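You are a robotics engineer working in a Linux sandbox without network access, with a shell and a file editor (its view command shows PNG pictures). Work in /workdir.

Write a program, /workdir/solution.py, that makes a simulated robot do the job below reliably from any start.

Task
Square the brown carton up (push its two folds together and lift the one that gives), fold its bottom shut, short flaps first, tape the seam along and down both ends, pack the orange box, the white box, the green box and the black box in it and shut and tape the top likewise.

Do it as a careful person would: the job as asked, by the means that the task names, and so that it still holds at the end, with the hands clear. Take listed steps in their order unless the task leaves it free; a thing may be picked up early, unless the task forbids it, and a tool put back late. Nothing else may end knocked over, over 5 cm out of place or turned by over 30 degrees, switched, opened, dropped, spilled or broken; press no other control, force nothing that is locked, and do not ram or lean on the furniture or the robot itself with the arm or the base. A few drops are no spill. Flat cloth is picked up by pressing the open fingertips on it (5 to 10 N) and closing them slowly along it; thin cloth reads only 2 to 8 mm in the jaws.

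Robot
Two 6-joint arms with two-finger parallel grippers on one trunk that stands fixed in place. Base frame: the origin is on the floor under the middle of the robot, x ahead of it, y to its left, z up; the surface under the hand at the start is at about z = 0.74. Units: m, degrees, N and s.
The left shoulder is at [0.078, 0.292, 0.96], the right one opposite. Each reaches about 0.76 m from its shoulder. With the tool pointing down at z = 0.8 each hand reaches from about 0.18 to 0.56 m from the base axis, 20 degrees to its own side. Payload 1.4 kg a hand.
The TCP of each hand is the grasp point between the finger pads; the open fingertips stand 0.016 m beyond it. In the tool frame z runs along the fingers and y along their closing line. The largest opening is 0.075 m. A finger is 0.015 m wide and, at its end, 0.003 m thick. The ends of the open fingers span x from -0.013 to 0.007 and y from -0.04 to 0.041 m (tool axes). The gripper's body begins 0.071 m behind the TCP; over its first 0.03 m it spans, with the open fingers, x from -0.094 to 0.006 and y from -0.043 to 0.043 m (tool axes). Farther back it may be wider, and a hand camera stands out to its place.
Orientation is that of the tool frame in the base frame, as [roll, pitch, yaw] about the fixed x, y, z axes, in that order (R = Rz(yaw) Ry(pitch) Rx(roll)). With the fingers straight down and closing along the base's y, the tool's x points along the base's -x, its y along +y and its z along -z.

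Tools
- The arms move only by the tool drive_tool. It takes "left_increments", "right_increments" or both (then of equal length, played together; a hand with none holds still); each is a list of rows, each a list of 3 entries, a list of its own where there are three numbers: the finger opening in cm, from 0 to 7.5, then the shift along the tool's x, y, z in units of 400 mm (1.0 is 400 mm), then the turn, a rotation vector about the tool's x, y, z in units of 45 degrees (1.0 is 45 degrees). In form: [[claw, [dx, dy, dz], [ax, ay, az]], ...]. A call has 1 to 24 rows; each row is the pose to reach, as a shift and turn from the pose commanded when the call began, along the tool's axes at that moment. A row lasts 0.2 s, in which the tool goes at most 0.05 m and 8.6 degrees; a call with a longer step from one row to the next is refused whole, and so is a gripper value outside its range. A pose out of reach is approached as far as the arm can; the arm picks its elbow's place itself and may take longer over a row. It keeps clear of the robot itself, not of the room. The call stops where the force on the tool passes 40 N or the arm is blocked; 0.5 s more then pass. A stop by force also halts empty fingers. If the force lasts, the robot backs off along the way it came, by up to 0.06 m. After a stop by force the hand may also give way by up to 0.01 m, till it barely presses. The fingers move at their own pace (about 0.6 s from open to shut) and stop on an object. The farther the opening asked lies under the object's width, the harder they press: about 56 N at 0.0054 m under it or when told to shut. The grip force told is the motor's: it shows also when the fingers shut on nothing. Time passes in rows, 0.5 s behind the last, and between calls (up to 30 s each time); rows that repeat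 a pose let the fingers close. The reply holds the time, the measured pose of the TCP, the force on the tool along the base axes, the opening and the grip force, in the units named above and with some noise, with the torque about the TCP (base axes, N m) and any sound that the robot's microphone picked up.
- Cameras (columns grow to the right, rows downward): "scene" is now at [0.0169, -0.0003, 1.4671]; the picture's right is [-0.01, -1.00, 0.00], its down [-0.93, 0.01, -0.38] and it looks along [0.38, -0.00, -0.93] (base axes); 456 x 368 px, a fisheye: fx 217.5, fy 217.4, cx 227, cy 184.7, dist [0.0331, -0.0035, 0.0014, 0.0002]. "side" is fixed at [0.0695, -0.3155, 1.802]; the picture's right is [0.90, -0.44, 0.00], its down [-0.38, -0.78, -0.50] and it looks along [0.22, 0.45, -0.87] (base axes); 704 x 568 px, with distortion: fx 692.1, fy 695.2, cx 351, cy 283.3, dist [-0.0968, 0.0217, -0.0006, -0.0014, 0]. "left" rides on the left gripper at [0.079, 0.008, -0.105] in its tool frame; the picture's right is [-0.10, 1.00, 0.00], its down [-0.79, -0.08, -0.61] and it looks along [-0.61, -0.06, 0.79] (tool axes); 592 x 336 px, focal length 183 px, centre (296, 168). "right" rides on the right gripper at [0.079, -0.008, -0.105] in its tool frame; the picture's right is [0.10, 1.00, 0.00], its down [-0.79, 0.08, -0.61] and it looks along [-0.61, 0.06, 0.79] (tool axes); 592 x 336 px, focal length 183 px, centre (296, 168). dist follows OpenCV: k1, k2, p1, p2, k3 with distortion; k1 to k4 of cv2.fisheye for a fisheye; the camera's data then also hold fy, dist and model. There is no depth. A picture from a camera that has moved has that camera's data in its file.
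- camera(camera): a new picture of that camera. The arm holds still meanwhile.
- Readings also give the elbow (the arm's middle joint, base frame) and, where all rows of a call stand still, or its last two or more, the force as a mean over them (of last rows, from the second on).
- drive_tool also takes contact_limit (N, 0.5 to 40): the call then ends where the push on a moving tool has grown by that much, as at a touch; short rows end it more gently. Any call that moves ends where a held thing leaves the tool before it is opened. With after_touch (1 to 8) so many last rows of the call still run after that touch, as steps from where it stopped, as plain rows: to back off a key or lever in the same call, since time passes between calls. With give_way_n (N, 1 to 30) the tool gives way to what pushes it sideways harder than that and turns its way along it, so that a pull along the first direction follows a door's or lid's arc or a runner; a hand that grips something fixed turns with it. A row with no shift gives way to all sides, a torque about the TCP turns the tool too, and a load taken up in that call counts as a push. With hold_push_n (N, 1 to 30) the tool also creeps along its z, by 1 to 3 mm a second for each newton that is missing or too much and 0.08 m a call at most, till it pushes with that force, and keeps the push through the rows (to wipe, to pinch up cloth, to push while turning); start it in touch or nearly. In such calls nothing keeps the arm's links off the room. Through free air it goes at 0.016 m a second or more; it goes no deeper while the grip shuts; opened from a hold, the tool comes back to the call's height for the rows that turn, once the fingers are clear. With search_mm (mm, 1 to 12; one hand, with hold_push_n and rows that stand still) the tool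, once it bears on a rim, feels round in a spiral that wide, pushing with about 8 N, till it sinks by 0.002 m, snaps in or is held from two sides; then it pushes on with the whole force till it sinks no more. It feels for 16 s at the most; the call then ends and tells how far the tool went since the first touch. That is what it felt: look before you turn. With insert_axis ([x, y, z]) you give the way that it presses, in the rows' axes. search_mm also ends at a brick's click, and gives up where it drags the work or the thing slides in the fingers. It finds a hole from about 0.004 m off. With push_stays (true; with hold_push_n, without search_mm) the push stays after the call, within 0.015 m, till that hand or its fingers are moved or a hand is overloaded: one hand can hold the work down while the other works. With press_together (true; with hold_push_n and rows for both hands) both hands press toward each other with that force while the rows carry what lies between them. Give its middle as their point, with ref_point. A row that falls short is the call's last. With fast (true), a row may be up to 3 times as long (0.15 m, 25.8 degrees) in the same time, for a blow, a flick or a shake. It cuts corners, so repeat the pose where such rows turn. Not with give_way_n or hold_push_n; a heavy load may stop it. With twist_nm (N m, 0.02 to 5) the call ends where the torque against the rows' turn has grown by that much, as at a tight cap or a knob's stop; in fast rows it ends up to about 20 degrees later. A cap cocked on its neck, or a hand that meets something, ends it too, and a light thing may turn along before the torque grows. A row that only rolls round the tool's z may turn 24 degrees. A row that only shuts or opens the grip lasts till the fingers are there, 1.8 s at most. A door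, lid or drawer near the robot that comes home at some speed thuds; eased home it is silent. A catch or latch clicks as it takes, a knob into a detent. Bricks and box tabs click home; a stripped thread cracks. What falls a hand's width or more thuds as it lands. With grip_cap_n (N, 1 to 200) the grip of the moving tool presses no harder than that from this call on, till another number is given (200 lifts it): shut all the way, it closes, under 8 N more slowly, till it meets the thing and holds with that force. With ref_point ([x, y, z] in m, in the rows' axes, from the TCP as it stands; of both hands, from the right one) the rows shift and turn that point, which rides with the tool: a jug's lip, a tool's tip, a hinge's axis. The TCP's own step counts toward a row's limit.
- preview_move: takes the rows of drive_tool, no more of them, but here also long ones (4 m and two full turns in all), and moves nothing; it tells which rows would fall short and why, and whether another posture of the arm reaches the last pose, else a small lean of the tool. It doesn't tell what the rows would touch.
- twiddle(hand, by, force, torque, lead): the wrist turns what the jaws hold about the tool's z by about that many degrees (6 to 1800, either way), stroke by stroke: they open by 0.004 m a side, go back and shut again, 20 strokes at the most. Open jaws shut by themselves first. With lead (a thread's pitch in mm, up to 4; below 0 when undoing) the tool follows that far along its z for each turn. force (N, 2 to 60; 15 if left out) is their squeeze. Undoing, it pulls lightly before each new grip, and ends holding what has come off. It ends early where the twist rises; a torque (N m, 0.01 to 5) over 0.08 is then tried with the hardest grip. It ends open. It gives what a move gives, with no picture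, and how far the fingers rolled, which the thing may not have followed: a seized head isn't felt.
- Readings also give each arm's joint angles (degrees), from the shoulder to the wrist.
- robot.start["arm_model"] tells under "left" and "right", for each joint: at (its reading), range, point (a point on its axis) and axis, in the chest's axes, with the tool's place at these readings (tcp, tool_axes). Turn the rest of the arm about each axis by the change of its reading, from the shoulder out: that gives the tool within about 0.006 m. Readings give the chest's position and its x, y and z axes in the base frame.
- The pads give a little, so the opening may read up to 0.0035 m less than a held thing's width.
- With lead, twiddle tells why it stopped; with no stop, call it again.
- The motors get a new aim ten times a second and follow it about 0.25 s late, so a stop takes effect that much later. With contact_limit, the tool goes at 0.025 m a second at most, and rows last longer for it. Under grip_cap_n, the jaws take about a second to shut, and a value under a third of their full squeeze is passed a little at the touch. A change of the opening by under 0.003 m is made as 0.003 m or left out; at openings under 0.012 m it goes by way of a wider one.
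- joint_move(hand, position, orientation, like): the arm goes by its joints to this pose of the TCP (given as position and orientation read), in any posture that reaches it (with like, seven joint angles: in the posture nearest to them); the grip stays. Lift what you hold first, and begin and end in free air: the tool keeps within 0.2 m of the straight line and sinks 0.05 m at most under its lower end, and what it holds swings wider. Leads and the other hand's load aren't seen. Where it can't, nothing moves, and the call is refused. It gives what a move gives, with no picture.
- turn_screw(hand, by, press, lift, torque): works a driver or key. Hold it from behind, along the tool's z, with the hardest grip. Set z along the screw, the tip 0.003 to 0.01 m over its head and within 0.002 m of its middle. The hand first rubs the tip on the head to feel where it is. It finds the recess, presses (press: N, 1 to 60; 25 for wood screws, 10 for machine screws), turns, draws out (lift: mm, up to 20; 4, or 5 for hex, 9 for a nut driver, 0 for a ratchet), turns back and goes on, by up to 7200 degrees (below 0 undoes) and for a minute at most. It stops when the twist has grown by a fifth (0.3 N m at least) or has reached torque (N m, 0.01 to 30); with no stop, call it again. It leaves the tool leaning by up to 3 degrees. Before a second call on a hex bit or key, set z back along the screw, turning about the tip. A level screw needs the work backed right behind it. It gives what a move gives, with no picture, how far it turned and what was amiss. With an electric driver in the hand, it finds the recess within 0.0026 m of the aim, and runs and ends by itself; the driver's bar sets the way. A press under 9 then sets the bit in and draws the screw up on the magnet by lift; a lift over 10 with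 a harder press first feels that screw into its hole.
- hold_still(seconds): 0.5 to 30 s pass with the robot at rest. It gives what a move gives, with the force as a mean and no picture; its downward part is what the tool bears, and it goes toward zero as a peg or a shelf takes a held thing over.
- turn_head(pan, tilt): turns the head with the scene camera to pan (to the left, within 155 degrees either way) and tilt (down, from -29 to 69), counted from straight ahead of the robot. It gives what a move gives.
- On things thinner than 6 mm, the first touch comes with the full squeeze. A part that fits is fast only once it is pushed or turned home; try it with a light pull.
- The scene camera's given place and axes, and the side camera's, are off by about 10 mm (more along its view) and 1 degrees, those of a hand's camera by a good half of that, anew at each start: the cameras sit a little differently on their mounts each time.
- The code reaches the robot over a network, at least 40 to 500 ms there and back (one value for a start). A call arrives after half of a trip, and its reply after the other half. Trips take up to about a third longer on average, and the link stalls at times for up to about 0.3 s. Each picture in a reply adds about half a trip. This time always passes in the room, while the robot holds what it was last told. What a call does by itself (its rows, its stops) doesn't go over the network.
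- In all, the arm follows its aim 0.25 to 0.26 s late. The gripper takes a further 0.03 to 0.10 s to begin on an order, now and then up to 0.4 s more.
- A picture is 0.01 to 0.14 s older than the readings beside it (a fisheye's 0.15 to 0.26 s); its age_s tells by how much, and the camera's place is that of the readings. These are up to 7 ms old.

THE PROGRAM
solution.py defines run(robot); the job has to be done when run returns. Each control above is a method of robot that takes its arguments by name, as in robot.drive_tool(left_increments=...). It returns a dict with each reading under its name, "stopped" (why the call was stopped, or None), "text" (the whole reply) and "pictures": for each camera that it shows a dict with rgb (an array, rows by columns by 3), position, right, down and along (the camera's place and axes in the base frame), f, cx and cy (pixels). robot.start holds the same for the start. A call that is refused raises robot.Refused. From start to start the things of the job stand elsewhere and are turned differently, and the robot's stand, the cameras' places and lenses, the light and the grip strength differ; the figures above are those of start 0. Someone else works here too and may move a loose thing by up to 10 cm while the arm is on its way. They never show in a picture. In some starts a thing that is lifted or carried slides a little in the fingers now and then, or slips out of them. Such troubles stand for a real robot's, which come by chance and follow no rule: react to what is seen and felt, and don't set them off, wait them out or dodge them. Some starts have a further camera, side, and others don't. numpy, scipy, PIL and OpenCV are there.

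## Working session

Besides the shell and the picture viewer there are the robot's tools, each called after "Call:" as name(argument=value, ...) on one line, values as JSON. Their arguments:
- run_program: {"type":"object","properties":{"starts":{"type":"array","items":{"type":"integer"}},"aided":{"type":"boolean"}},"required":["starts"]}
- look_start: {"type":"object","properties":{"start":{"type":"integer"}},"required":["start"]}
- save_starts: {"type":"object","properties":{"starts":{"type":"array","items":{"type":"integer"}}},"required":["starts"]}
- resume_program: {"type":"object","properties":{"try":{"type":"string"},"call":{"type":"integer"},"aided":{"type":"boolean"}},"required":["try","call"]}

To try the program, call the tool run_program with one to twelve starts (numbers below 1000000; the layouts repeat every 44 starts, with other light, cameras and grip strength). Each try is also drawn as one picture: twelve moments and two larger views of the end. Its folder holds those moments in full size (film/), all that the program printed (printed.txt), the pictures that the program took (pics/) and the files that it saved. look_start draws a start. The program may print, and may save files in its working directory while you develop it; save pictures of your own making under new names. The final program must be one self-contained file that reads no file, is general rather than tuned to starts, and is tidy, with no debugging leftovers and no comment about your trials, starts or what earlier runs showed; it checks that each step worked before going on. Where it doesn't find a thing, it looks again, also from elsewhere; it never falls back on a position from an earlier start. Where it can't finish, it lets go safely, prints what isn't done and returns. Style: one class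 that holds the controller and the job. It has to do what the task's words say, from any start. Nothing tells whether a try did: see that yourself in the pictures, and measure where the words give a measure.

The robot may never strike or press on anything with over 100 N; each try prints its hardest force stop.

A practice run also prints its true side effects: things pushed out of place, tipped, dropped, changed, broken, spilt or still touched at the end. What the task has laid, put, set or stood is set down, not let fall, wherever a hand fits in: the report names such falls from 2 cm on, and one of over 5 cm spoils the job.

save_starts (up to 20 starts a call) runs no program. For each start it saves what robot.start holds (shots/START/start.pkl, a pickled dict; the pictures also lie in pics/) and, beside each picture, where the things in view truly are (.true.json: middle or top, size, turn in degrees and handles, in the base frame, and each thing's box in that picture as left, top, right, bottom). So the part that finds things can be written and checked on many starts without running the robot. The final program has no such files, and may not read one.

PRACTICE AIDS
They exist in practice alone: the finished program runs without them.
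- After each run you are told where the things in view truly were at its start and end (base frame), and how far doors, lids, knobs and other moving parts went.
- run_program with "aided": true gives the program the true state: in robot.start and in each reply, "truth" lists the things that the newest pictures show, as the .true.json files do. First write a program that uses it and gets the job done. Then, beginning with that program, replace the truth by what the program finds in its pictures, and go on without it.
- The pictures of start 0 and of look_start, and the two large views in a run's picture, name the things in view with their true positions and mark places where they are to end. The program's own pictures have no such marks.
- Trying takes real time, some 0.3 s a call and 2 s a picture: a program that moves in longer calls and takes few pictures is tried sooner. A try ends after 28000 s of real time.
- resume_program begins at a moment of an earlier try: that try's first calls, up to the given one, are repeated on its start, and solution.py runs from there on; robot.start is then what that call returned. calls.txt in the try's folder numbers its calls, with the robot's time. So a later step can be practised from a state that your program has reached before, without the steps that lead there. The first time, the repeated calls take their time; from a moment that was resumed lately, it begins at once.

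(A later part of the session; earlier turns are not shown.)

Call:
run_program(starts=[0,1,2,3,4,37,25,27,34,11], aided=true)

```text
start 0: the program ran to its end; ended at 1031 s after 582 calls; force stops 1, the hardest at 44 N; side effects: none; picture: runs/074_start0/film.png
truly, at the start (base frame, m): orange box middle [0.312, -0.105, 0.757], turned -161.0 degrees; brown carton inside top [0.213, 0.156, 0.808], turned -80.0 degrees; white box middle [0.494, 0.079, 0.757], turned -22.0 degrees; green box middle [0.468, -0.028, 0.757], turned 59.0 degrees; black box middle [0.493, 0.218, 0.757], turned -96.0 degrees; brown carton left wall middle [0.247, 0.193, 0.748], turned to 2.0 degrees (shut 90.0, open 0.0); brown carton left top flap middle [0.321, 0.206, 0.748], turned to 0.0 degrees (shut 90.0, open 0.0); brown carton front top flap middle [0.33, 0.177, 0.742], turned to 0.0 degrees (shut 90.0, open 0.0); brown carton left bottom flap middle [0.173, 0.18, 0.748], turned to 0.0 degrees (shut 90.0, open 0.0); brown carton front bottom flap middle [0.175, 0.149, 0.742], turned to 0.0 degrees (shut 90.0, open 0.0); brown carton back wall middle [0.275, 0.035, 0.75], turned to 178.0 degrees (shut 90.0, open 0.0); blue case middle [0.5, -0.272, 0.761], turned -90.0 degrees; brown carton back top flap middle [0.353, 0.049, 0.75], turned to 0.0 degrees (shut 90.0, open 0.0); brown carton back bottom flap middle [0.197, 0.022, 0.75], turned to 0.0 degrees (shut 90.0, open 0.0); brown carton right wall middle [0.28, 0.006, 0.744], turned to 2.0 degrees (shut 90.0, open 0.0); brown carton right top flap middle [0.354, 0.019, 0.744], turned to -0.0 degrees (shut 90.0, open 0.0)
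truly, at the end (base frame, m): brown carton middle [0.356, 0.018, 0.795], turned 27.0 degrees; orange box middle [0.337, -0.074, 0.767], turned -61.0 degrees; brown carton inside top [0.385, -0.04, 0.752], turned 27.0 degrees; white box middle [0.238, -0.342, 0.757], turned -4.0 degrees; green box middle [0.308, -0.461, 0.757], turned -1.0 degrees; black box middle [0.308, -0.54, 0.757], turned 180.0 degrees; roll hub middle [0.24, 0.555, 0.756], turned -90.0 degrees; white guide roller middle [0.355, 0.535, 0.762], turned -90.0 degrees; clamp disc middle [0.25, 0.695, 0.747], turned -90.0 degrees; black guide roller middle [0.42, 0.535, 0.762], turned -90.0 degrees; red tape gun middle [0.41, 0.316, 0.769], turned -105.0 degrees; guard film roll middle [0.24, 0.835, 0.755], turned -90.0 degrees
truly, parts that move: brown carton left wall turns from 90 (shut) to 0 (open) degrees: 2 at the start, 2 to 135 on the way, 87.1 at the end; brown carton left top flap turns from 90 (shut) to 0 (open) degrees: 0 at the start, 0 to 4.9 on the way, 1.4 at the end; brown carton front top flap turns from 90 (shut) to 0 (open) degrees: 0 at the start, -1.1 to 5.5 on the way, -0.2 at the end; brown carton left bottom flap turns from 90 (shut) to 0 (open) degrees: 0 at the start, 0 to 166 on the way, 89.6 at the end; brown carton front bottom flap turns from 90 (shut) to 0 (open) degrees: 0 at the start, 0 to 90.6 on the way, 87.5 at the end; brown carton back wall turns from 90 (shut) to 0 (open) degrees: 178 at the start, 45 to 178 on the way, 92.9 at the end; brown carton back top flap turns from 90 (shut) to 0 (open) degrees: 0 at the start, -1.3 to 9.3 on the way, 0.5 at the end; brown carton back bottom flap turns from 90 (shut) to 0 (open) degrees: 0 at the start, -29.8 to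 86.9 on the way, 86.7 at the end

start 1: the program ran to its end; ended at 544 s after 308 calls; force stops 0; side effects: none; picture: runs/074_start1/film.png
truly, at the start (base frame, m): orange box middle [0.474, -0.158, 0.757], turned 171.0 degrees; brown carton inside top [0.294, 0.043, 0.808], turned -108.0 degrees; white box middle [0.522, -0.072, 0.757], turned 25.0 degrees; green box middle [0.589, 0.079, 0.757], turned -113.0 degrees; black box middle [0.509, 0.188, 0.757], turned -154.0 degrees; brown carton left bottom flap middle [0.269, 0.083, 0.748], turned to 0.0 degrees (shut 90.0, open 0.0); brown carton left wall middle [0.341, 0.06, 0.748], turned to 2.0 degrees (shut 90.0, open 0.0); brown carton front bottom flap middle [0.257, 0.055, 0.742], turned to 0.0 degrees (shut 90.0, open 0.0); brown carton left top flap middle [0.412, 0.037, 0.748], turned to 0.0 degrees (shut 90.0, open 0.0); brown carton front top flap middle [0.407, 0.007, 0.742], turned to 0.0 degrees (shut 90.0, open 0.0); red tape gun middle [0.411, 0.339, 0.769], turned 12.0 degrees; brown carton back bottom flap middle [0.217, -0.069, 0.75], turned to 0.0 degrees (shut 90.0, open 0.0); brown carton back wall middle [0.292, -0.092, 0.75], turned to 178.0 degrees (shut 90.0, open 0.0); brown carton back top flap middle [0.368, -0.116, 0.75], turned to 0.0 degrees (shut 90.0, open 0.0); brown carton right bottom flap middle [0.212, -0.098, 0.744], turned to -0.0 degrees (shut 90.0, open 0.0); brown carton right wall middle [0.283, -0.121, 0.744], turned to 2.0 degrees (shut 90.0, open 0.0)
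truly, at the end (base frame, m): brown carton middle [0.246, -0.179, 0.851], turned -73.0 degrees; orange box middle [0.361, -0.303, 0.757], turned -180.0 degrees; brown carton inside top [0.309, -0.159, 0.891], turned -73.0 degrees; white box middle [0.364, -0.459, 0.757], turned 1.0 degrees; green box middle [0.362, -0.537, 0.757], turned -179.0 degrees; black box middle [0.361, -0.382, 0.757], turned -179.0 degrees; roll hub middle [0.29, 0.505, 0.756], turned -90.0 degrees; clamp disc middle [0.3, 0.645, 0.747], turned -90.0 degrees; white guide roller middle [0.405, 0.485, 0.762], turned -90.0 degrees; brown carton right wall middle [0.338, -0.251, 0.851], turned to 90.2 degrees (shut 90.0, open 0.0); brown carton front bottom flap middle [0.245, -0.179, 0.93], turned to -0.8 degrees (shut 90.0, open 0.0); brown carton right bottom flap middle [0.328, -0.22, 0.899], turned to 80.7 degrees (shut 90.0, open 0.0); black guide roller middle [0.47, 0.485, 0.762], turned -90.0 degrees; red tape gun middle [0.411, 0.339, 0.769], turned 12.0 degrees; guard film roll middle [0.29, 0.785, 0.755], turned -90.0 degrees; brown carton right top flap middle [0.338, -0.251, 0.777], turned to -0.1 degrees (shut 90.0, open 0.0)
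truly, parts that move: brown carton left bottom flap turns from 90 (shut) to 0 (open) degrees: 0 at the start, 0 to 137.7 on the way, 74.8 at the end; brown carton left wall turns from 90 (shut) to 0 (open) degrees: 2 at the start, 2 to 135.1 on the way, 90.2 at the end; brown carton front bottom flap turns from 90 (shut) to 0 (open) degrees: 0 at the start, -1.2 to 0.2 on the way, -0.8 at the end; brown carton left top flap turns from 90 (shut) to 0 (open) degrees: 0 at the start, 0 to 5.4 on the way, 1.1 at the end; brown carton front top flap turns from 90 (shut) to 0 (open) degrees: 0 at the start, -6.7 to 5.4 on the way, 1.1 at the end; brown carton back bottom flap turns from 90 (shut) to 0 (open) degrees: 0 at the start, -22.2 to 0 on the way, -8.1 at the end; brown carton back wall turns from 90 (shut) to 0 (open) degrees: 178 at the start, 45 to 178 on the way, 89.8 at the end; brown carton back top flap turns from 90 (shut) to 0 (open) degrees: 0 at the start, -0.8 to 11.1 on the way, 1.3 at the end

start 2: the program ran to its end; ended at 949 s after 527 calls; force stops 0; side effects: none; picture: runs/074_start2/film.png
truly, at the start (base frame, m): orange box middle [0.466, -0.05, 0.757], turned 125.0 degrees; brown carton inside top [0.274, 0.194, 0.808], turned -83.0 degrees; white box middle [0.593, 0.025, 0.757], turned -21.0 degrees; green box middle [0.513, 0.125, 0.757], turned -16.0 degrees; black box middle [0.572, 0.213, 0.757], turned -100.0 degrees; brown carton left wall middle [0.31, 0.229, 0.748], turned to 2.0 degrees (shut 90.0, open 0.0); brown carton left top flap middle [0.384, 0.238, 0.748], turned to 0.0 degrees (shut 90.0, open 0.0); brown carton left bottom flap middle [0.235, 0.22, 0.748], turned to 0.0 degrees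 (shut 90.0, open 0.0); brown carton front top flap middle [0.392, 0.209, 0.742], turned to 0.0 degrees (shut 90.0, open 0.0); brown carton front bottom flap middle [0.235, 0.189, 0.742], turned to 0.0 degrees (shut 90.0, open 0.0); brown carton back wall middle [0.329, 0.07, 0.75], turned to 178.0 degrees (shut 90.0, open 0.0); brown carton back top flap middle [0.408, 0.08, 0.75], turned to 0.0 degrees (shut 90.0, open 0.0); brown carton back bottom flap middle [0.251, 0.06, 0.75], turned to 0.0 degrees (shut 90.0, open 0.0); red tape gun middle [0.391, 0.434, 0.769], turned 12.0 degrees; brown carton right wall middle [0.333, 0.04, 0.744], turned to 2.0 degrees (shut 90.0, open 0.0); brown carton right top flap middle [0.408, 0.049, 0.744], turned to -0.0 degrees (shut 90.0, open 0.0)
truly, at the end (base frame, m): brown carton middle [0.362, 0.035, 0.787], turned 23.0 degrees; orange box middle [0.333, -0.055, 0.768], turned -66.0 degrees; brown carton inside top [0.388, -0.028, 0.752], turned 23.0 degrees; white box middle [0.459, -0.093, 0.764], turned -159.0 degrees; green box middle [0.371, -0.544, 0.757], turned -1.0 degrees; black box middle [0.372, -0.464, 0.757], turned -1.0 degrees; roll hub middle [0.29, 0.605, 0.756], turned -90.0 degrees; white guide roller middle [0.405, 0.585, 0.762], turned -90.0 degrees; clamp disc middle [0.3, 0.745, 0.747], turned -90.0 degrees; red tape gun middle [0.398, 0.369, 0.769], turned -104.0 degrees; black guide roller middle [0.47, 0.585, 0.762], turned -90.0 degrees
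truly, parts that move: brown carton left wall turns from 90 (shut) to 0 (open) degrees: 2 at the start, 2 to 135 on the way, 90.3 at the end; brown carton left top flap turns from 90 (shut) to 0 (open) degrees: 0 at the start, 0 to 5.6 on the way, 0.9 at the end; brown carton left bottom flap turns from 90 (shut) to 0 (open) degrees: 0 at the start, 0 to 166 on the way, 89.4 at the end; brown carton front top flap turns from 90 (shut) to 0 (open) degrees: 0 at the start, -0.1 to 4.9 on the way, 1.2 at the end; brown carton front bottom flap turns from 90 (shut) to 0 (open) degrees: 0 at the start, 0 to 91 on the way, 86.7 at the end; brown carton back wall turns from 90 (shut) to 0 (open) degrees: 178 at the start, 45 to 178 on the way, 89.7 at the end; brown carton back top flap turns from 90 (shut) to 0 (open) degrees: 0 at the start, -0.8 to 18.4 on the way, 7.3 at the end; brown carton back bottom flap turns from 90 (shut) to 0 (open) degrees: 0 at the start, -29.1 to 90.8 on the way, 86.2 at the end

start 3: the program ran to its end; ended at 471 s after 248 calls; force stops 14, the hardest at 48 N; side effects: none; picture: runs/074_start3/film.png
truly, at the start (base frame, m): brown carton middle [0.413, 0.095, 0.742], turned -65.0 degrees; orange box middle [0.729, -0.091, 0.757], turned -178.0 degrees; brown carton inside top [0.378, 0.078, 0.808], turned -65.0 degrees; white box middle [0.713, -0.01, 0.757], turned -176.0 degrees; green box middle [0.571, 0.186, 0.757], turned 61.0 degrees; black box middle [0.714, 0.23, 0.757], turned 94.0 degrees; brown carton left wall middle [0.4, 0.122, 0.748], turned to 2.0 degrees (shut 90.0, open 0.0); brown carton back bottom flap middle [0.398, -0.056, 0.75], turned to 0.0 degrees (shut 90.0, open 0.0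); brown carton left top flap middle [0.468, 0.154, 0.748], turned to 0.0 degrees (shut 90.0, open 0.0); brown carton left bottom flap middle [0.333, 0.09, 0.748], turned to 0.0 degrees (shut 90.0, open 0.0); brown carton front top flap middle [0.485, 0.129, 0.742], turned to 0.0 degrees (shut 90.0, open 0.0); brown carton back wall middle [0.469, -0.022, 0.75], turned to 178.0 degrees (shut 90.0, open 0.0); brown carton front bottom flap middle [0.342, 0.061, 0.742], turned to 0.0 degrees (shut 90.0, open 0.0); red tape gun middle [0.544, 0.373, 0.769], turned 7.0 degrees; brown carton back top flap middle [0.54, 0.011, 0.75], turned to 0.0 degrees (shut 90.0, open 0.0); roll hub middle [0.39, 0.555, 0.756], turned -90.0 degrees
truly, at the end (base frame, m): orange box middle [0.729, -0.093, 0.757], turned -178.0 degrees; brown carton inside top [0.378, 0.078, 0.808], turned -65.0 degrees; white box middle [0.713, -0.01, 0.757], turned -176.0 degrees; green box middle [0.406, -0.304, 0.757], turned 180.0 degrees; black box middle [0.714, 0.23, 0.757], turned 94.0 degrees; roll hub middle [0.39, 0.555, 0.756], turned -90.0 degrees; clamp disc middle [0.4, 0.695, 0.747], turned -90.0 degrees; white guide roller middle [0.505, 0.535, 0.762], turned -90.0 degrees
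truly, parts that move: brown carton left wall turns from 90 (shut) to 0 (open) degrees: 2 at the start, 2 to 2 on the way, 2 at the end; brown carton back bottom flap turns from 90 (shut) to 0 (open) degrees: 0 at the start, 0 to 0.2 on the way, 0.2 at the end; brown carton left top flap turns from 90 (shut) to 0 (open) degrees: 0 at the start, 0 to 0 on the way, 0 at the end; brown carton left bottom flap turns from 90 (shut) to 0 (open) degrees: 0 at the start, 0 to 0 on the way, 0 at the end; brown carton front top flap turns from 90 (shut) to 0 (open) degrees: 0 at the start, 0 to 0 on the way, -0 at the end; brown carton back wall turns from 90 (shut) to 0 (open) degrees: 178 at the start, 178 to 178 on the way, 178 at the end; brown carton front bottom flap turns from 90 (shut) to 0 (open) degrees: 0 at the start, 0 to 0.1 on the way, 0.1 at the end; brown carton back top flap turns from 90 (shut) to 0 (open) degrees: 0 at the start, 0 to 0 on the way, 0 at the end

start 4: the program ran to its end; ended at 1122 s after 560 calls; force stops 0; side effects: none; picture: runs/074_start4/film.png
truly, at the start (base frame, m): orange box middle [0.459, -0.033, 0.757], turned -56.0 degrees; brown carton inside top [0.257, 0.195, 0.808], turned -78.0 degrees; white box middle [0.563, -0.037, 0.757], turned 119.0 degrees; green box middle [0.549, 0.167, 0.757], turned 134.0 degrees; black box middle [0.57, 0.298, 0.757], turned 37.0 degrees; brown carton left wall middle [0.29, 0.233, 0.748], turned to 2.0 degrees (shut 90.0, open 0.0); brown carton left top flap middle [0.363, 0.249, 0.748], turned to 0.0 degrees (shut 90.0, open 0.0); brown carton front top flap middle [0.373, 0.22, 0.742], turned to 0.0 degrees (shut 90.0, open 0.0); brown carton left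 bottom flap middle [0.216, 0.218, 0.748], turned to 0.0 degrees (shut 90.0, open 0.0); brown carton front bottom flap middle [0.219, 0.187, 0.742], turned to 0.0 degrees (shut 90.0, open 0.0); red tape gun middle [0.329, 0.432, 0.769], turned 6.0 degrees; brown carton back wall middle [0.323, 0.077, 0.75], turned to 178.0 degrees (shut 90.0, open 0.0); brown carton back top flap middle [0.4, 0.093, 0.75], turned to 0.0 degrees (shut 90.0, open 0.0); brown carton back bottom flap middle [0.246, 0.06, 0.75], turned to 0.0 degrees (shut 90.0, open 0.0); brown carton right wall middle [0.329, 0.047, 0.744], turned to 2.0 degrees (shut 90.0, open 0.0); brown carton right top flap middle [0.403, 0.063, 0.744], turned to -0.0 degrees (shut 90.0, open 0.0)
truly, at the end (base frame, m): brown carton middle [0.374, 0.024, 0.851], turned -152.0 degrees; orange box middle [0.321, -0.304, 0.757], turned -1.0 degrees; brown carton inside top [0.404, -0.035, 0.891], turned -152.0 degrees; white box middle [0.321, -0.383, 0.757], turned 179.0 degrees; green box middle [0.315, -0.463, 0.757], turned 180.0 degrees; black box middle [0.319, -0.545, 0.757], turned -1.0 degrees; roll hub middle [0.24, 0.605, 0.756], turned -90.0 degrees; red tape gun middle [0.332, 0.387, 0.767], turned -133.0 degrees; white guide roller middle [0.355, 0.585, 0.762], turned -90.0 degrees; clamp disc middle [0.25, 0.745, 0.747], turned -90.0 degrees; black guide roller middle [0.42, 0.585, 0.762], turned -90.0 degrees; red end cap middle [0.49, 0.585, 0.747], turned 90.0 degrees
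truly, parts that move: brown carton left wall turns from 90 (shut) to 0 (open) degrees: 2 at the start, 2 to 135 on the way, 87 at the end; brown carton left top flap turns from 90 (shut) to 0 (open) degrees: 0 at the start, 0 to 5.9 on the way, 0.9 at the end; brown carton front top flap turns from 90 (shut) to 0 (open) degrees: 0 at the start, -1.7 to 5.3 on the way, 1.8 at the end; brown carton left bottom flap turns from 90 (shut) to 0 (open) degrees: 0 at the start, 0 to 165.7 on the way, 97.2 at the end; brown carton front bottom flap turns from 90 (shut) to 0 (open) degrees: 0 at the start, 0 to 90.6 on the way, 90.5 at the end; brown carton back wall turns from 90 (shut) to 0 (open) degrees: 178 at the start, 45 to 178 on the way, 93 at the end; brown carton back top flap turns from 90 (shut) to 0 (open) degrees: 0 at the start, -0.9 to 8.4 on the way, -0.5 at the end; brown carton back bottom flap turns from 90 (shut) to 0 (open) degrees: 0 at the start, -20.5 to 90.6 on the way, 90.3 at the end

start 37: the program ran to its end; ended at 450 s after 248 calls; force stops 0; side effects: none; picture: runs/074_start37/film.png
truly, at the start (base frame, m): brown carton middle [0.385, -0.056, 0.742], turned -92.0 degrees; orange box middle [0.578, -0.168, 0.757], turned 67.0 degrees; brown carton inside top [0.345, -0.055, 0.808], turned -92.0 degrees; white box middle [0.7, -0.255, 0.757], turned 118.0 degrees; green box middle [0.665, 0.08, 0.757], turned -89.0 degrees; black box middle [0.588, -0.019, 0.757], turned -104.0 degrees; clamp disc middle [0.35, 0.545, 0.747], turned -90.0 degrees; roll hub middle [0.34, 0.405, 0.756], turned -90.0 degrees; white guide roller middle [0.455, 0.385, 0.762], turned -90.0 degrees; black guide roller middle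 [0.52, 0.385, 0.762], turned -90.0 degrees; guard film roll middle [0.34, 0.685, 0.755], turned -90.0 degrees; brake washer middle [0.455, 0.705, 0.744], turned -90.0 degrees; red end cap middle [0.59, 0.385, 0.747], turned 90.0 degrees; red tape gun middle [0.458, 0.231, 0.769], turned 1.0 degrees; large thumb nut middle [0.525, 0.705, 0.747], turned 90.0 degrees; red end cap middle [0.59, 0.705, 0.747], turned 90.0 degrees
truly, at the end (base frame, m): brown carton middle [0.288, -0.067, 0.742], turned -91.0 degrees; orange box middle [0.407, -0.398, 0.757], turned 1.0 degrees; brown carton inside top [0.248, -0.067, 0.808], turned -91.0 degrees; white box middle [0.402, -0.475, 0.757], turned 180.0 degrees; green box middle [0.406, -0.637, 0.757], turned 0.0 degrees; black box middle [0.408, -0.557, 0.757], turned 179.0 degrees; clamp disc middle [0.35, 0.545, 0.747], turned -90.0 degrees; roll hub middle [0.34, 0.405, 0.756], turned -90.0 degrees; guard film roll middle [0.34, 0.685, 0.755], turned -90.0 degrees; brown carton right bottom flap middle [0.212, -0.171, 0.808], turned to 0.0 degrees (shut 90.0, open 0.0); white guide roller middle [0.455, 0.385, 0.762], turned -90.0 degrees; brake washer middle [0.455, 0.705, 0.744], turned -90.0 degrees
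truly, parts that move: brown carton right bottom flap turns from 90 (shut) to 0 (open) degrees: -0 at the start, -0 to -0 on the way, 0 at the end; brown carton back bottom flap turns from 90 (shut) to 0 (open) degrees: 0 at the start, -19.4 to 3.3 on the way, -4.1 at the end; brown carton left wall turns from 90 (shut) to 0 (open) degrees: 2 at the start, 2 to 135 on the way, 83.5 at the end; brown carton left top flap turns from 90 (shut) to 0 (open) degrees: 0 at the start, 0 to 3.6 on the way, 1.2 at the end; brown carton left bottom flap turns from 90 (shut) to 0 (open) degrees: 0 at the start, 0 to 0.1 on the way, 0.1 at the end; brown carton front top flap turns from 90 (shut) to 0 (open) degrees: 0 at the start, 0 to 9.6 on the way, 1.2 at the end; brown carton front bottom flap turns from 90 (shut) to 0 (open) degrees: 0 at the start, 0 to 1 on the way, 1 at the end; brown carton back wall turns from 90 (shut) to 0 (open) degrees: 178 at the start, 45 to 178 on the way, 96.5 at the end

start 25: the program ran to its end; ended at 1096 s after 518 calls; force stops 4, the hardest at 47 N; side effects: none; picture: runs/074_start25/film.png
truly, at the start (base frame, m): orange box middle [0.578, -0.147, 0.757], turned 147.0 degrees; brown carton inside top [0.274, 0.052, 0.808], turned -64.0 degrees; white box middle [0.486, -0.22, 0.757], turned -78.0 degrees; green box middle [0.528, 0.017, 0.757], turned 68.0 degrees; black box middle [0.619, 0.1, 0.757], turned -70.0 degrees; brown carton left wall middle [0.296, 0.097, 0.748], turned to 2.0 degrees (shut 90.0, open 0.0); brown carton left top flap middle [0.363, 0.13, 0.748], turned to 0.0 degrees (shut 90.0, open 0.0); brown carton front top flap middle [0.38, 0.104, 0.742], turned to 0.0 degrees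 (shut 90.0, open 0.0); brown carton left bottom flap middle [0.229, 0.064, 0.748], turned to 0.0 degrees (shut 90.0, open 0.0); brown carton front bottom flap middle [0.238, 0.035, 0.742], turned to 0.0 degrees (shut 90.0, open 0.0); brown carton back wall middle [0.366, -0.047, 0.75], turned to 178.0 degrees (shut 90.0, open 0.0); brown carton back top flap middle [0.437, -0.013, 0.75], turned to 0.0 degrees (shut 90.0, open 0.0); red tape gun middle [0.39, 0.29, 0.769], turned 7.0 degrees; brown carton back bottom flap middle [0.295, -0.082, 0.75], turned to 0.0 degrees (shut 90.0, open 0.0); brown carton right bottom flap middle [0.312, -0.107, 0.744], turned to -0.0 degrees (shut 90.0, open 0.0); blue case middle [0.55, -0.372, 0.761], turned -90.0 degrees
truly, at the end (base frame, m): brown carton middle [0.337, -0.015, 0.787], turned 21.0 degrees; orange box middle [0.303, -0.108, 0.764], turned -70.0 degrees; brown carton inside top [0.361, -0.077, 0.748], turned 21.0 degrees; white box middle [0.371, -0.085, 0.76], turned 107.0 degrees; green box middle [0.33, -0.096, 0.797], turned 108.0 degrees; black box middle [0.385, -0.081, 0.794], turned 107.0 degrees; roll hub middle [0.29, 0.455, 0.756], turned -90.0 degrees; clamp disc middle [0.3, 0.595, 0.747], turned -90.0 degrees; white guide roller middle [0.405, 0.435, 0.762], turned -90.0 degrees; guard film roll middle [0.29, 0.735, 0.755], turned -90.0 degrees; black guide roller middle [0.47, 0.435, 0.762], turned -90.0 degrees; brake washer middle [0.405, 0.755, 0.744], turned -90.0 degrees
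truly, parts that move: brown carton left wall turns from 90 (shut) to 0 (open) degrees: 2 at the start, 2 to 135 on the way, 87.1 at the end; brown carton left top flap turns from 90 (shut) to 0 (open) degrees: 0 at the start, 0 to 101.9 on the way, 59.8 at the end; brown carton front top flap turns from 90 (shut) to 0 (open) degrees: 0 at the start, 0 to 5.6 on the way, 0.5 at the end; brown carton left bottom flap turns from 90 (shut) to 0 (open) degrees: 0 at the start, 0 to 167.4 on the way, 89.6 at the end; brown carton front bottom flap turns from 90 (shut) to 0 (open) degrees: 0 at the start, 0 to 90.6 on the way, 90 at the end; brown carton back wall turns from 90 (shut) to 0 (open) degrees: 178 at the start, 45 to 178 on the way, 92.9 at the end; brown carton back top flap turns from 90 (shut) to 0 (open) degrees: 0 at the start, -0.2 to 8.9 on the way, -0.2 at the end; brown carton back bottom flap turns from 90 (shut) to 0 (open) degrees: 0 at the start, -22.4 to 90.5 on the way, 90 at the end

start 27: the program ran to its end; ended at 1176 s after 670 calls; force stops 1, the hardest at 40 N; side effects: none; picture: runs/074_start27/film.png
truly, at the start (base frame, m): orange box middle [0.68, 0.083, 0.757], turned 77.0 degrees; brown carton inside top [0.371, 0.127, 0.808], turned -86.0 degrees; white box middle [0.538, -0.133, 0.757], turned -160.0 degrees; green box middle [0.612, -0.031, 0.757], turned -80.0 degrees; black box middle [0.622, 0.184, 0.757], turned 84.0 degrees; brown carton left bottom flap middle [0.334, 0.154, 0.748], turned to 0.0 degrees (shut 90.0, open 0.0); brown carton left wall middle [0.408, 0.159, 0.748], turned to 2.0 degrees (shut 90.0, open 0.0); brown carton back bottom flap middle [0.34, -0.006, 0.75],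 turned to 0.0 degrees (shut 90.0, open 0.0); brown carton front bottom flap middle [0.332, 0.124, 0.742], turned to 0.0 degrees (shut 90.0, open 0.0); brown carton back wall middle [0.419, 0.0, 0.75], turned to 178.0 degrees (shut 90.0, open 0.0); brown carton left top flap middle [0.483, 0.164, 0.748], turned to 0.0 degrees (shut 90.0, open 0.0); brown carton front top flap middle [0.489, 0.134, 0.742], turned to 0.0 degrees (shut 90.0, open 0.0); brown carton back top flap middle [0.497, 0.005, 0.75], turned to 0.0 degrees (shut 90.0, open 0.0); red tape gun middle [0.586, 0.325, 0.769], turned -2.0 degrees; roll hub middle [0.39, 0.505, 0.756], turned -90.0 degrees; white guide roller middle [0.505, 0.485, 0.762], turned -90.0 degrees
truly, at the end (base frame, m): brown carton middle [0.348, 0.019, 0.787], turned 28.0 degrees; orange box middle [0.336, -0.078, 0.764], turned -63.0 degrees; white box middle [0.387, -0.05, 0.76], turned -63.0 degrees; green box middle [0.335, -0.076, 0.798], turned 117.0 degrees; black box middle [0.388, -0.049, 0.794], turned 117.0 degrees; roll hub middle [0.39, 0.505, 0.756], turned -90.0 degrees; clamp disc middle [0.4, 0.645, 0.747], turned -90.0 degrees; white guide roller middle [0.505, 0.485, 0.762], turned -90.0 degrees; guard film roll middle [0.39, 0.785, 0.755], turned -90.0 degrees
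truly, parts that move: brown carton left bottom flap turns from 90 (shut) to 0 (open) degrees: 0 at the start, 0 to 166.8 on the way, 89.7 at the end; brown carton left wall turns from 90 (shut) to 0 (open) degrees: 2 at the start, 2 to 135 on the way, 88 at the end; brown carton back bottom flap turns from 90 (shut) to 0 (open) degrees: 0 at the start, -28.6 to 90.5 on the way, 90 at the end; brown carton front bottom flap turns from 90 (shut) to 0 (open) degrees: 0 at the start, -0.7 to 90.7 on the way, 90 at the end; brown carton back wall turns from 90 (shut) to 0 (open) degrees: 178 at the start, 45 to 178 on the way, 92 at the end; brown carton left top flap turns from 90 (shut) to 0 (open) degrees: 0 at the start, 0 to 102 on the way, 89.8 at the end; brown carton front top flap turns from 90 (shut) to 0 (open) degrees: 0 at the start, -0.1 to 90.9 on the way, 90.1 at the end; brown carton back top flap turns from 90 (shut) to 0 (open) degrees: 0 at the start, 0 to 90.4 on the way, 87.8 at the end

start 34: the program ran to its end; ended at 1271 s after 781 calls; force stops 0; side effects: none; picture: runs/074_start34/film.png
truly, at the start (base frame, m): orange box middle [0.608, 0.04, 0.757], turned 90.0 degrees; brown carton inside top [0.411, 0.161, 0.808], turned -88.0 degrees; white box middle [0.688, -0.002, 0.757], turned -67.0 degrees; green box middle [0.637, 0.183, 0.757], turned -108.0 degrees; black box middle [0.641, 0.307, 0.757], turned -159.0 degrees; brown carton left bottom flap middle [0.375, 0.19, 0.748], turned to 0.0 degrees (shut 90.0, open 0.0); brown carton front bottom flap middle [0.372, 0.16, 0.742], turned to 0.0 degrees (shut 90.0, open 0.0); brown carton left wall middle [0.45, 0.192, 0.748], turned to 2.0 degrees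 (shut 90.0, open 0.0); brown carton left top flap middle [0.525, 0.194, 0.748], turned to 0.0 degrees (shut 90.0, open 0.0); brown carton front top flap middle [0.53, 0.164, 0.742], turned to 0.0 degrees (shut 90.0, open 0.0); red tape gun middle [0.508, 0.435, 0.769], turned 3.0 degrees; brown carton back bottom flap middle [0.376, 0.03, 0.75], turned to 0.0 degrees (shut 90.0, open 0.0); brown carton back wall middle [0.455, 0.032, 0.75], turned to 178.0 degrees (shut 90.0, open 0.0); brown carton right bottom flap middle [0.38, 0.0, 0.744], turned to -0.0 degrees (shut 90.0, open 0.0); brown carton right wall middle [0.455, 0.002, 0.744], turned to 2.0 degrees (shut 90.0, open 0.0); brown carton back top flap middle [0.533, 0.035, 0.75], turned to 0.0 degrees (shut 90.0, open 0.0)
truly, at the end (base frame, m): brown carton middle [0.334, 0.017, 0.787], turned 25.0 degrees; orange box middle [0.315, -0.08, 0.764], turned -68.0 degrees; brown carton inside top [0.362, -0.043, 0.748], turned 25.0 degrees; white box middle [0.372, -0.058, 0.76], turned 114.0 degrees; green box middle [0.314, -0.084, 0.798], turned -64.0 degrees; black box middle [0.369, -0.054, 0.794], turned -65.0 degrees; roll hub middle [0.39, 0.605, 0.756], turned -90.0 degrees; clamp disc middle [0.4, 0.745, 0.747], turned -90.0 degrees; white guide roller middle [0.505, 0.585, 0.762], turned -90.0 degrees; red tape gun middle [0.507, 0.436, 0.769], turned 4.0 degrees
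truly, parts that move: brown carton left bottom flap turns from 90 (shut) to 0 (open) degrees: 0 at the start, 0 to 166.3 on the way, 89.6 at the end; brown carton front bottom flap turns from 90 (shut) to 0 (open) degrees: 0 at the start, 0 to 90.9 on the way, 90 at the end; brown carton left wall turns from 90 (shut) to 0 (open) degrees: 2 at the start, 2 to 135 on the way, 89.4 at the end; brown carton left top flap turns from 90 (shut) to 0 (open) degrees: 0 at the start, 0 to 102.2 on the way, 90 at the end; brown carton front top flap turns from 90 (shut) to 0 (open) degrees: 0 at the start, 0 to 91.2 on the way, 90.2 at the end; brown carton back bottom flap turns from 90 (shut) to 0 (open) degrees: 0 at the start, -29.8 to 90.9 on the way, 90 at the end; brown carton back wall turns from 90 (shut) to 0 (open) degrees: 178 at the start, 45 to 178 on the way, 90.6 at the end; brown carton right bottom flap turns from 90 (shut) to 0 (open) degrees: -0 at the start, -0 to 163.6 on the way, 92.8 at the end

start 11: the program ran to its end; ended at 1066 s after 600 calls; force stops 0; side effects: none; picture: runs/074_start11/film.png
truly, at the start (base frame, m): orange box middle [0.459, -0.178, 0.757], turned 24.0 degrees; brown carton inside top [0.301, 0.087, 0.808], turned -111.0 degrees; white box middle [0.514, -0.019, 0.757], turned -131.0 degrees; green box middle [0.605, -0.01, 0.757], turned 93.0 degrees; black box middle [0.501, 0.097, 0.757], turned -108.0 degrees; brown carton left wall middle [0.348, 0.101, 0.748], turned to 2.0 degrees (shut 90.0, open 0.0); brown carton back wall middle [0.291, -0.049, 0.75], turned to 178.0 degrees (shut 90.0, open 0.0); brown carton back top flap middle [0.365, -0.077, 0.75], turned to 0.0 degrees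 (shut 90.0, open 0.0); brown carton left bottom flap middle [0.278, 0.127, 0.748], turned to 0.0 degrees (shut 90.0, open 0.0); brown carton left top flap middle [0.419, 0.074, 0.748], turned to 0.0 degrees (shut 90.0, open 0.0); brown carton front bottom flap middle [0.264, 0.101, 0.742], turned to 0.0 degrees (shut 90.0, open 0.0); brown carton back bottom flap middle [0.218, -0.021, 0.75], turned to 0.0 degrees (shut 90.0, open 0.0); brown carton front top flap middle [0.411, 0.044, 0.742], turned to 0.0 degrees (shut 90.0, open 0.0); red tape gun middle [0.493, 0.282, 0.769], turned 6.0 degrees; white guide roller middle [0.405, 0.435, 0.762], turned -90.0 degrees; black guide roller middle [0.47, 0.435, 0.762], turned -90.0 degrees
truly, at the end (base frame, m): brown carton middle [0.368, -0.003, 0.787], turned 26.0 degrees; orange box middle [0.349, -0.095, 0.764], turned 116.0 degrees; white box middle [0.402, -0.071, 0.76], turned -65.0 degrees; green box middle [0.348, -0.099, 0.798], turned -62.0 degrees; black box middle [0.402, -0.071, 0.794], turned -65.0 degrees; roll hub middle [0.29, 0.455, 0.756], turned -90.0 degrees; clamp disc middle [0.3, 0.595, 0.747], turned -90.0 degrees; guard film roll middle [0.29, 0.735, 0.755], turned -90.0 degrees; white guide roller middle [0.405, 0.435, 0.762], turned -90.0 degrees; black guide roller middle [0.47, 0.435, 0.762], turned -90.0 degrees; brake washer middle [0.405, 0.755, 0.744], turned -90.0 degrees
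truly, parts that move: brown carton left wall turns from 90 (shut) to 0 (open) degrees: 2 at the start, 2 to 135 on the way, 87 at the end; brown carton back wall turns from 90 (shut) to 0 (open) degrees: 178 at the start, 45 to 178 on the way, 93 at the end; brown carton back top flap turns from 90 (shut) to 0 (open) degrees: 0 at the start, -0.1 to 90.2 on the way, 87.1 at the end; brown carton left bottom flap turns from 90 (shut) to 0 (open) degrees: 0 at the start, 0 to 167 on the way, 89.7 at the end; brown carton left top flap turns from 90 (shut) to 0 (open) degrees: 0 at the start, 0 to 102.8 on the way, 89.8 at the end; brown carton front bottom flap turns from 90 (shut) to 0 (open) degrees: 0 at the start, 0 to 90.6 on the way, 90 at the end; brown carton back bottom flap turns from 90 (shut) to 0 (open) degrees: 0 at the start, -21.8 to 90.4 on the way, 90 at the end; brown carton front top flap turns from 90 (shut) to 0 (open) degrees: 0 at the start, -0.3 to 90.7 on the way, 90.1 at the end
```

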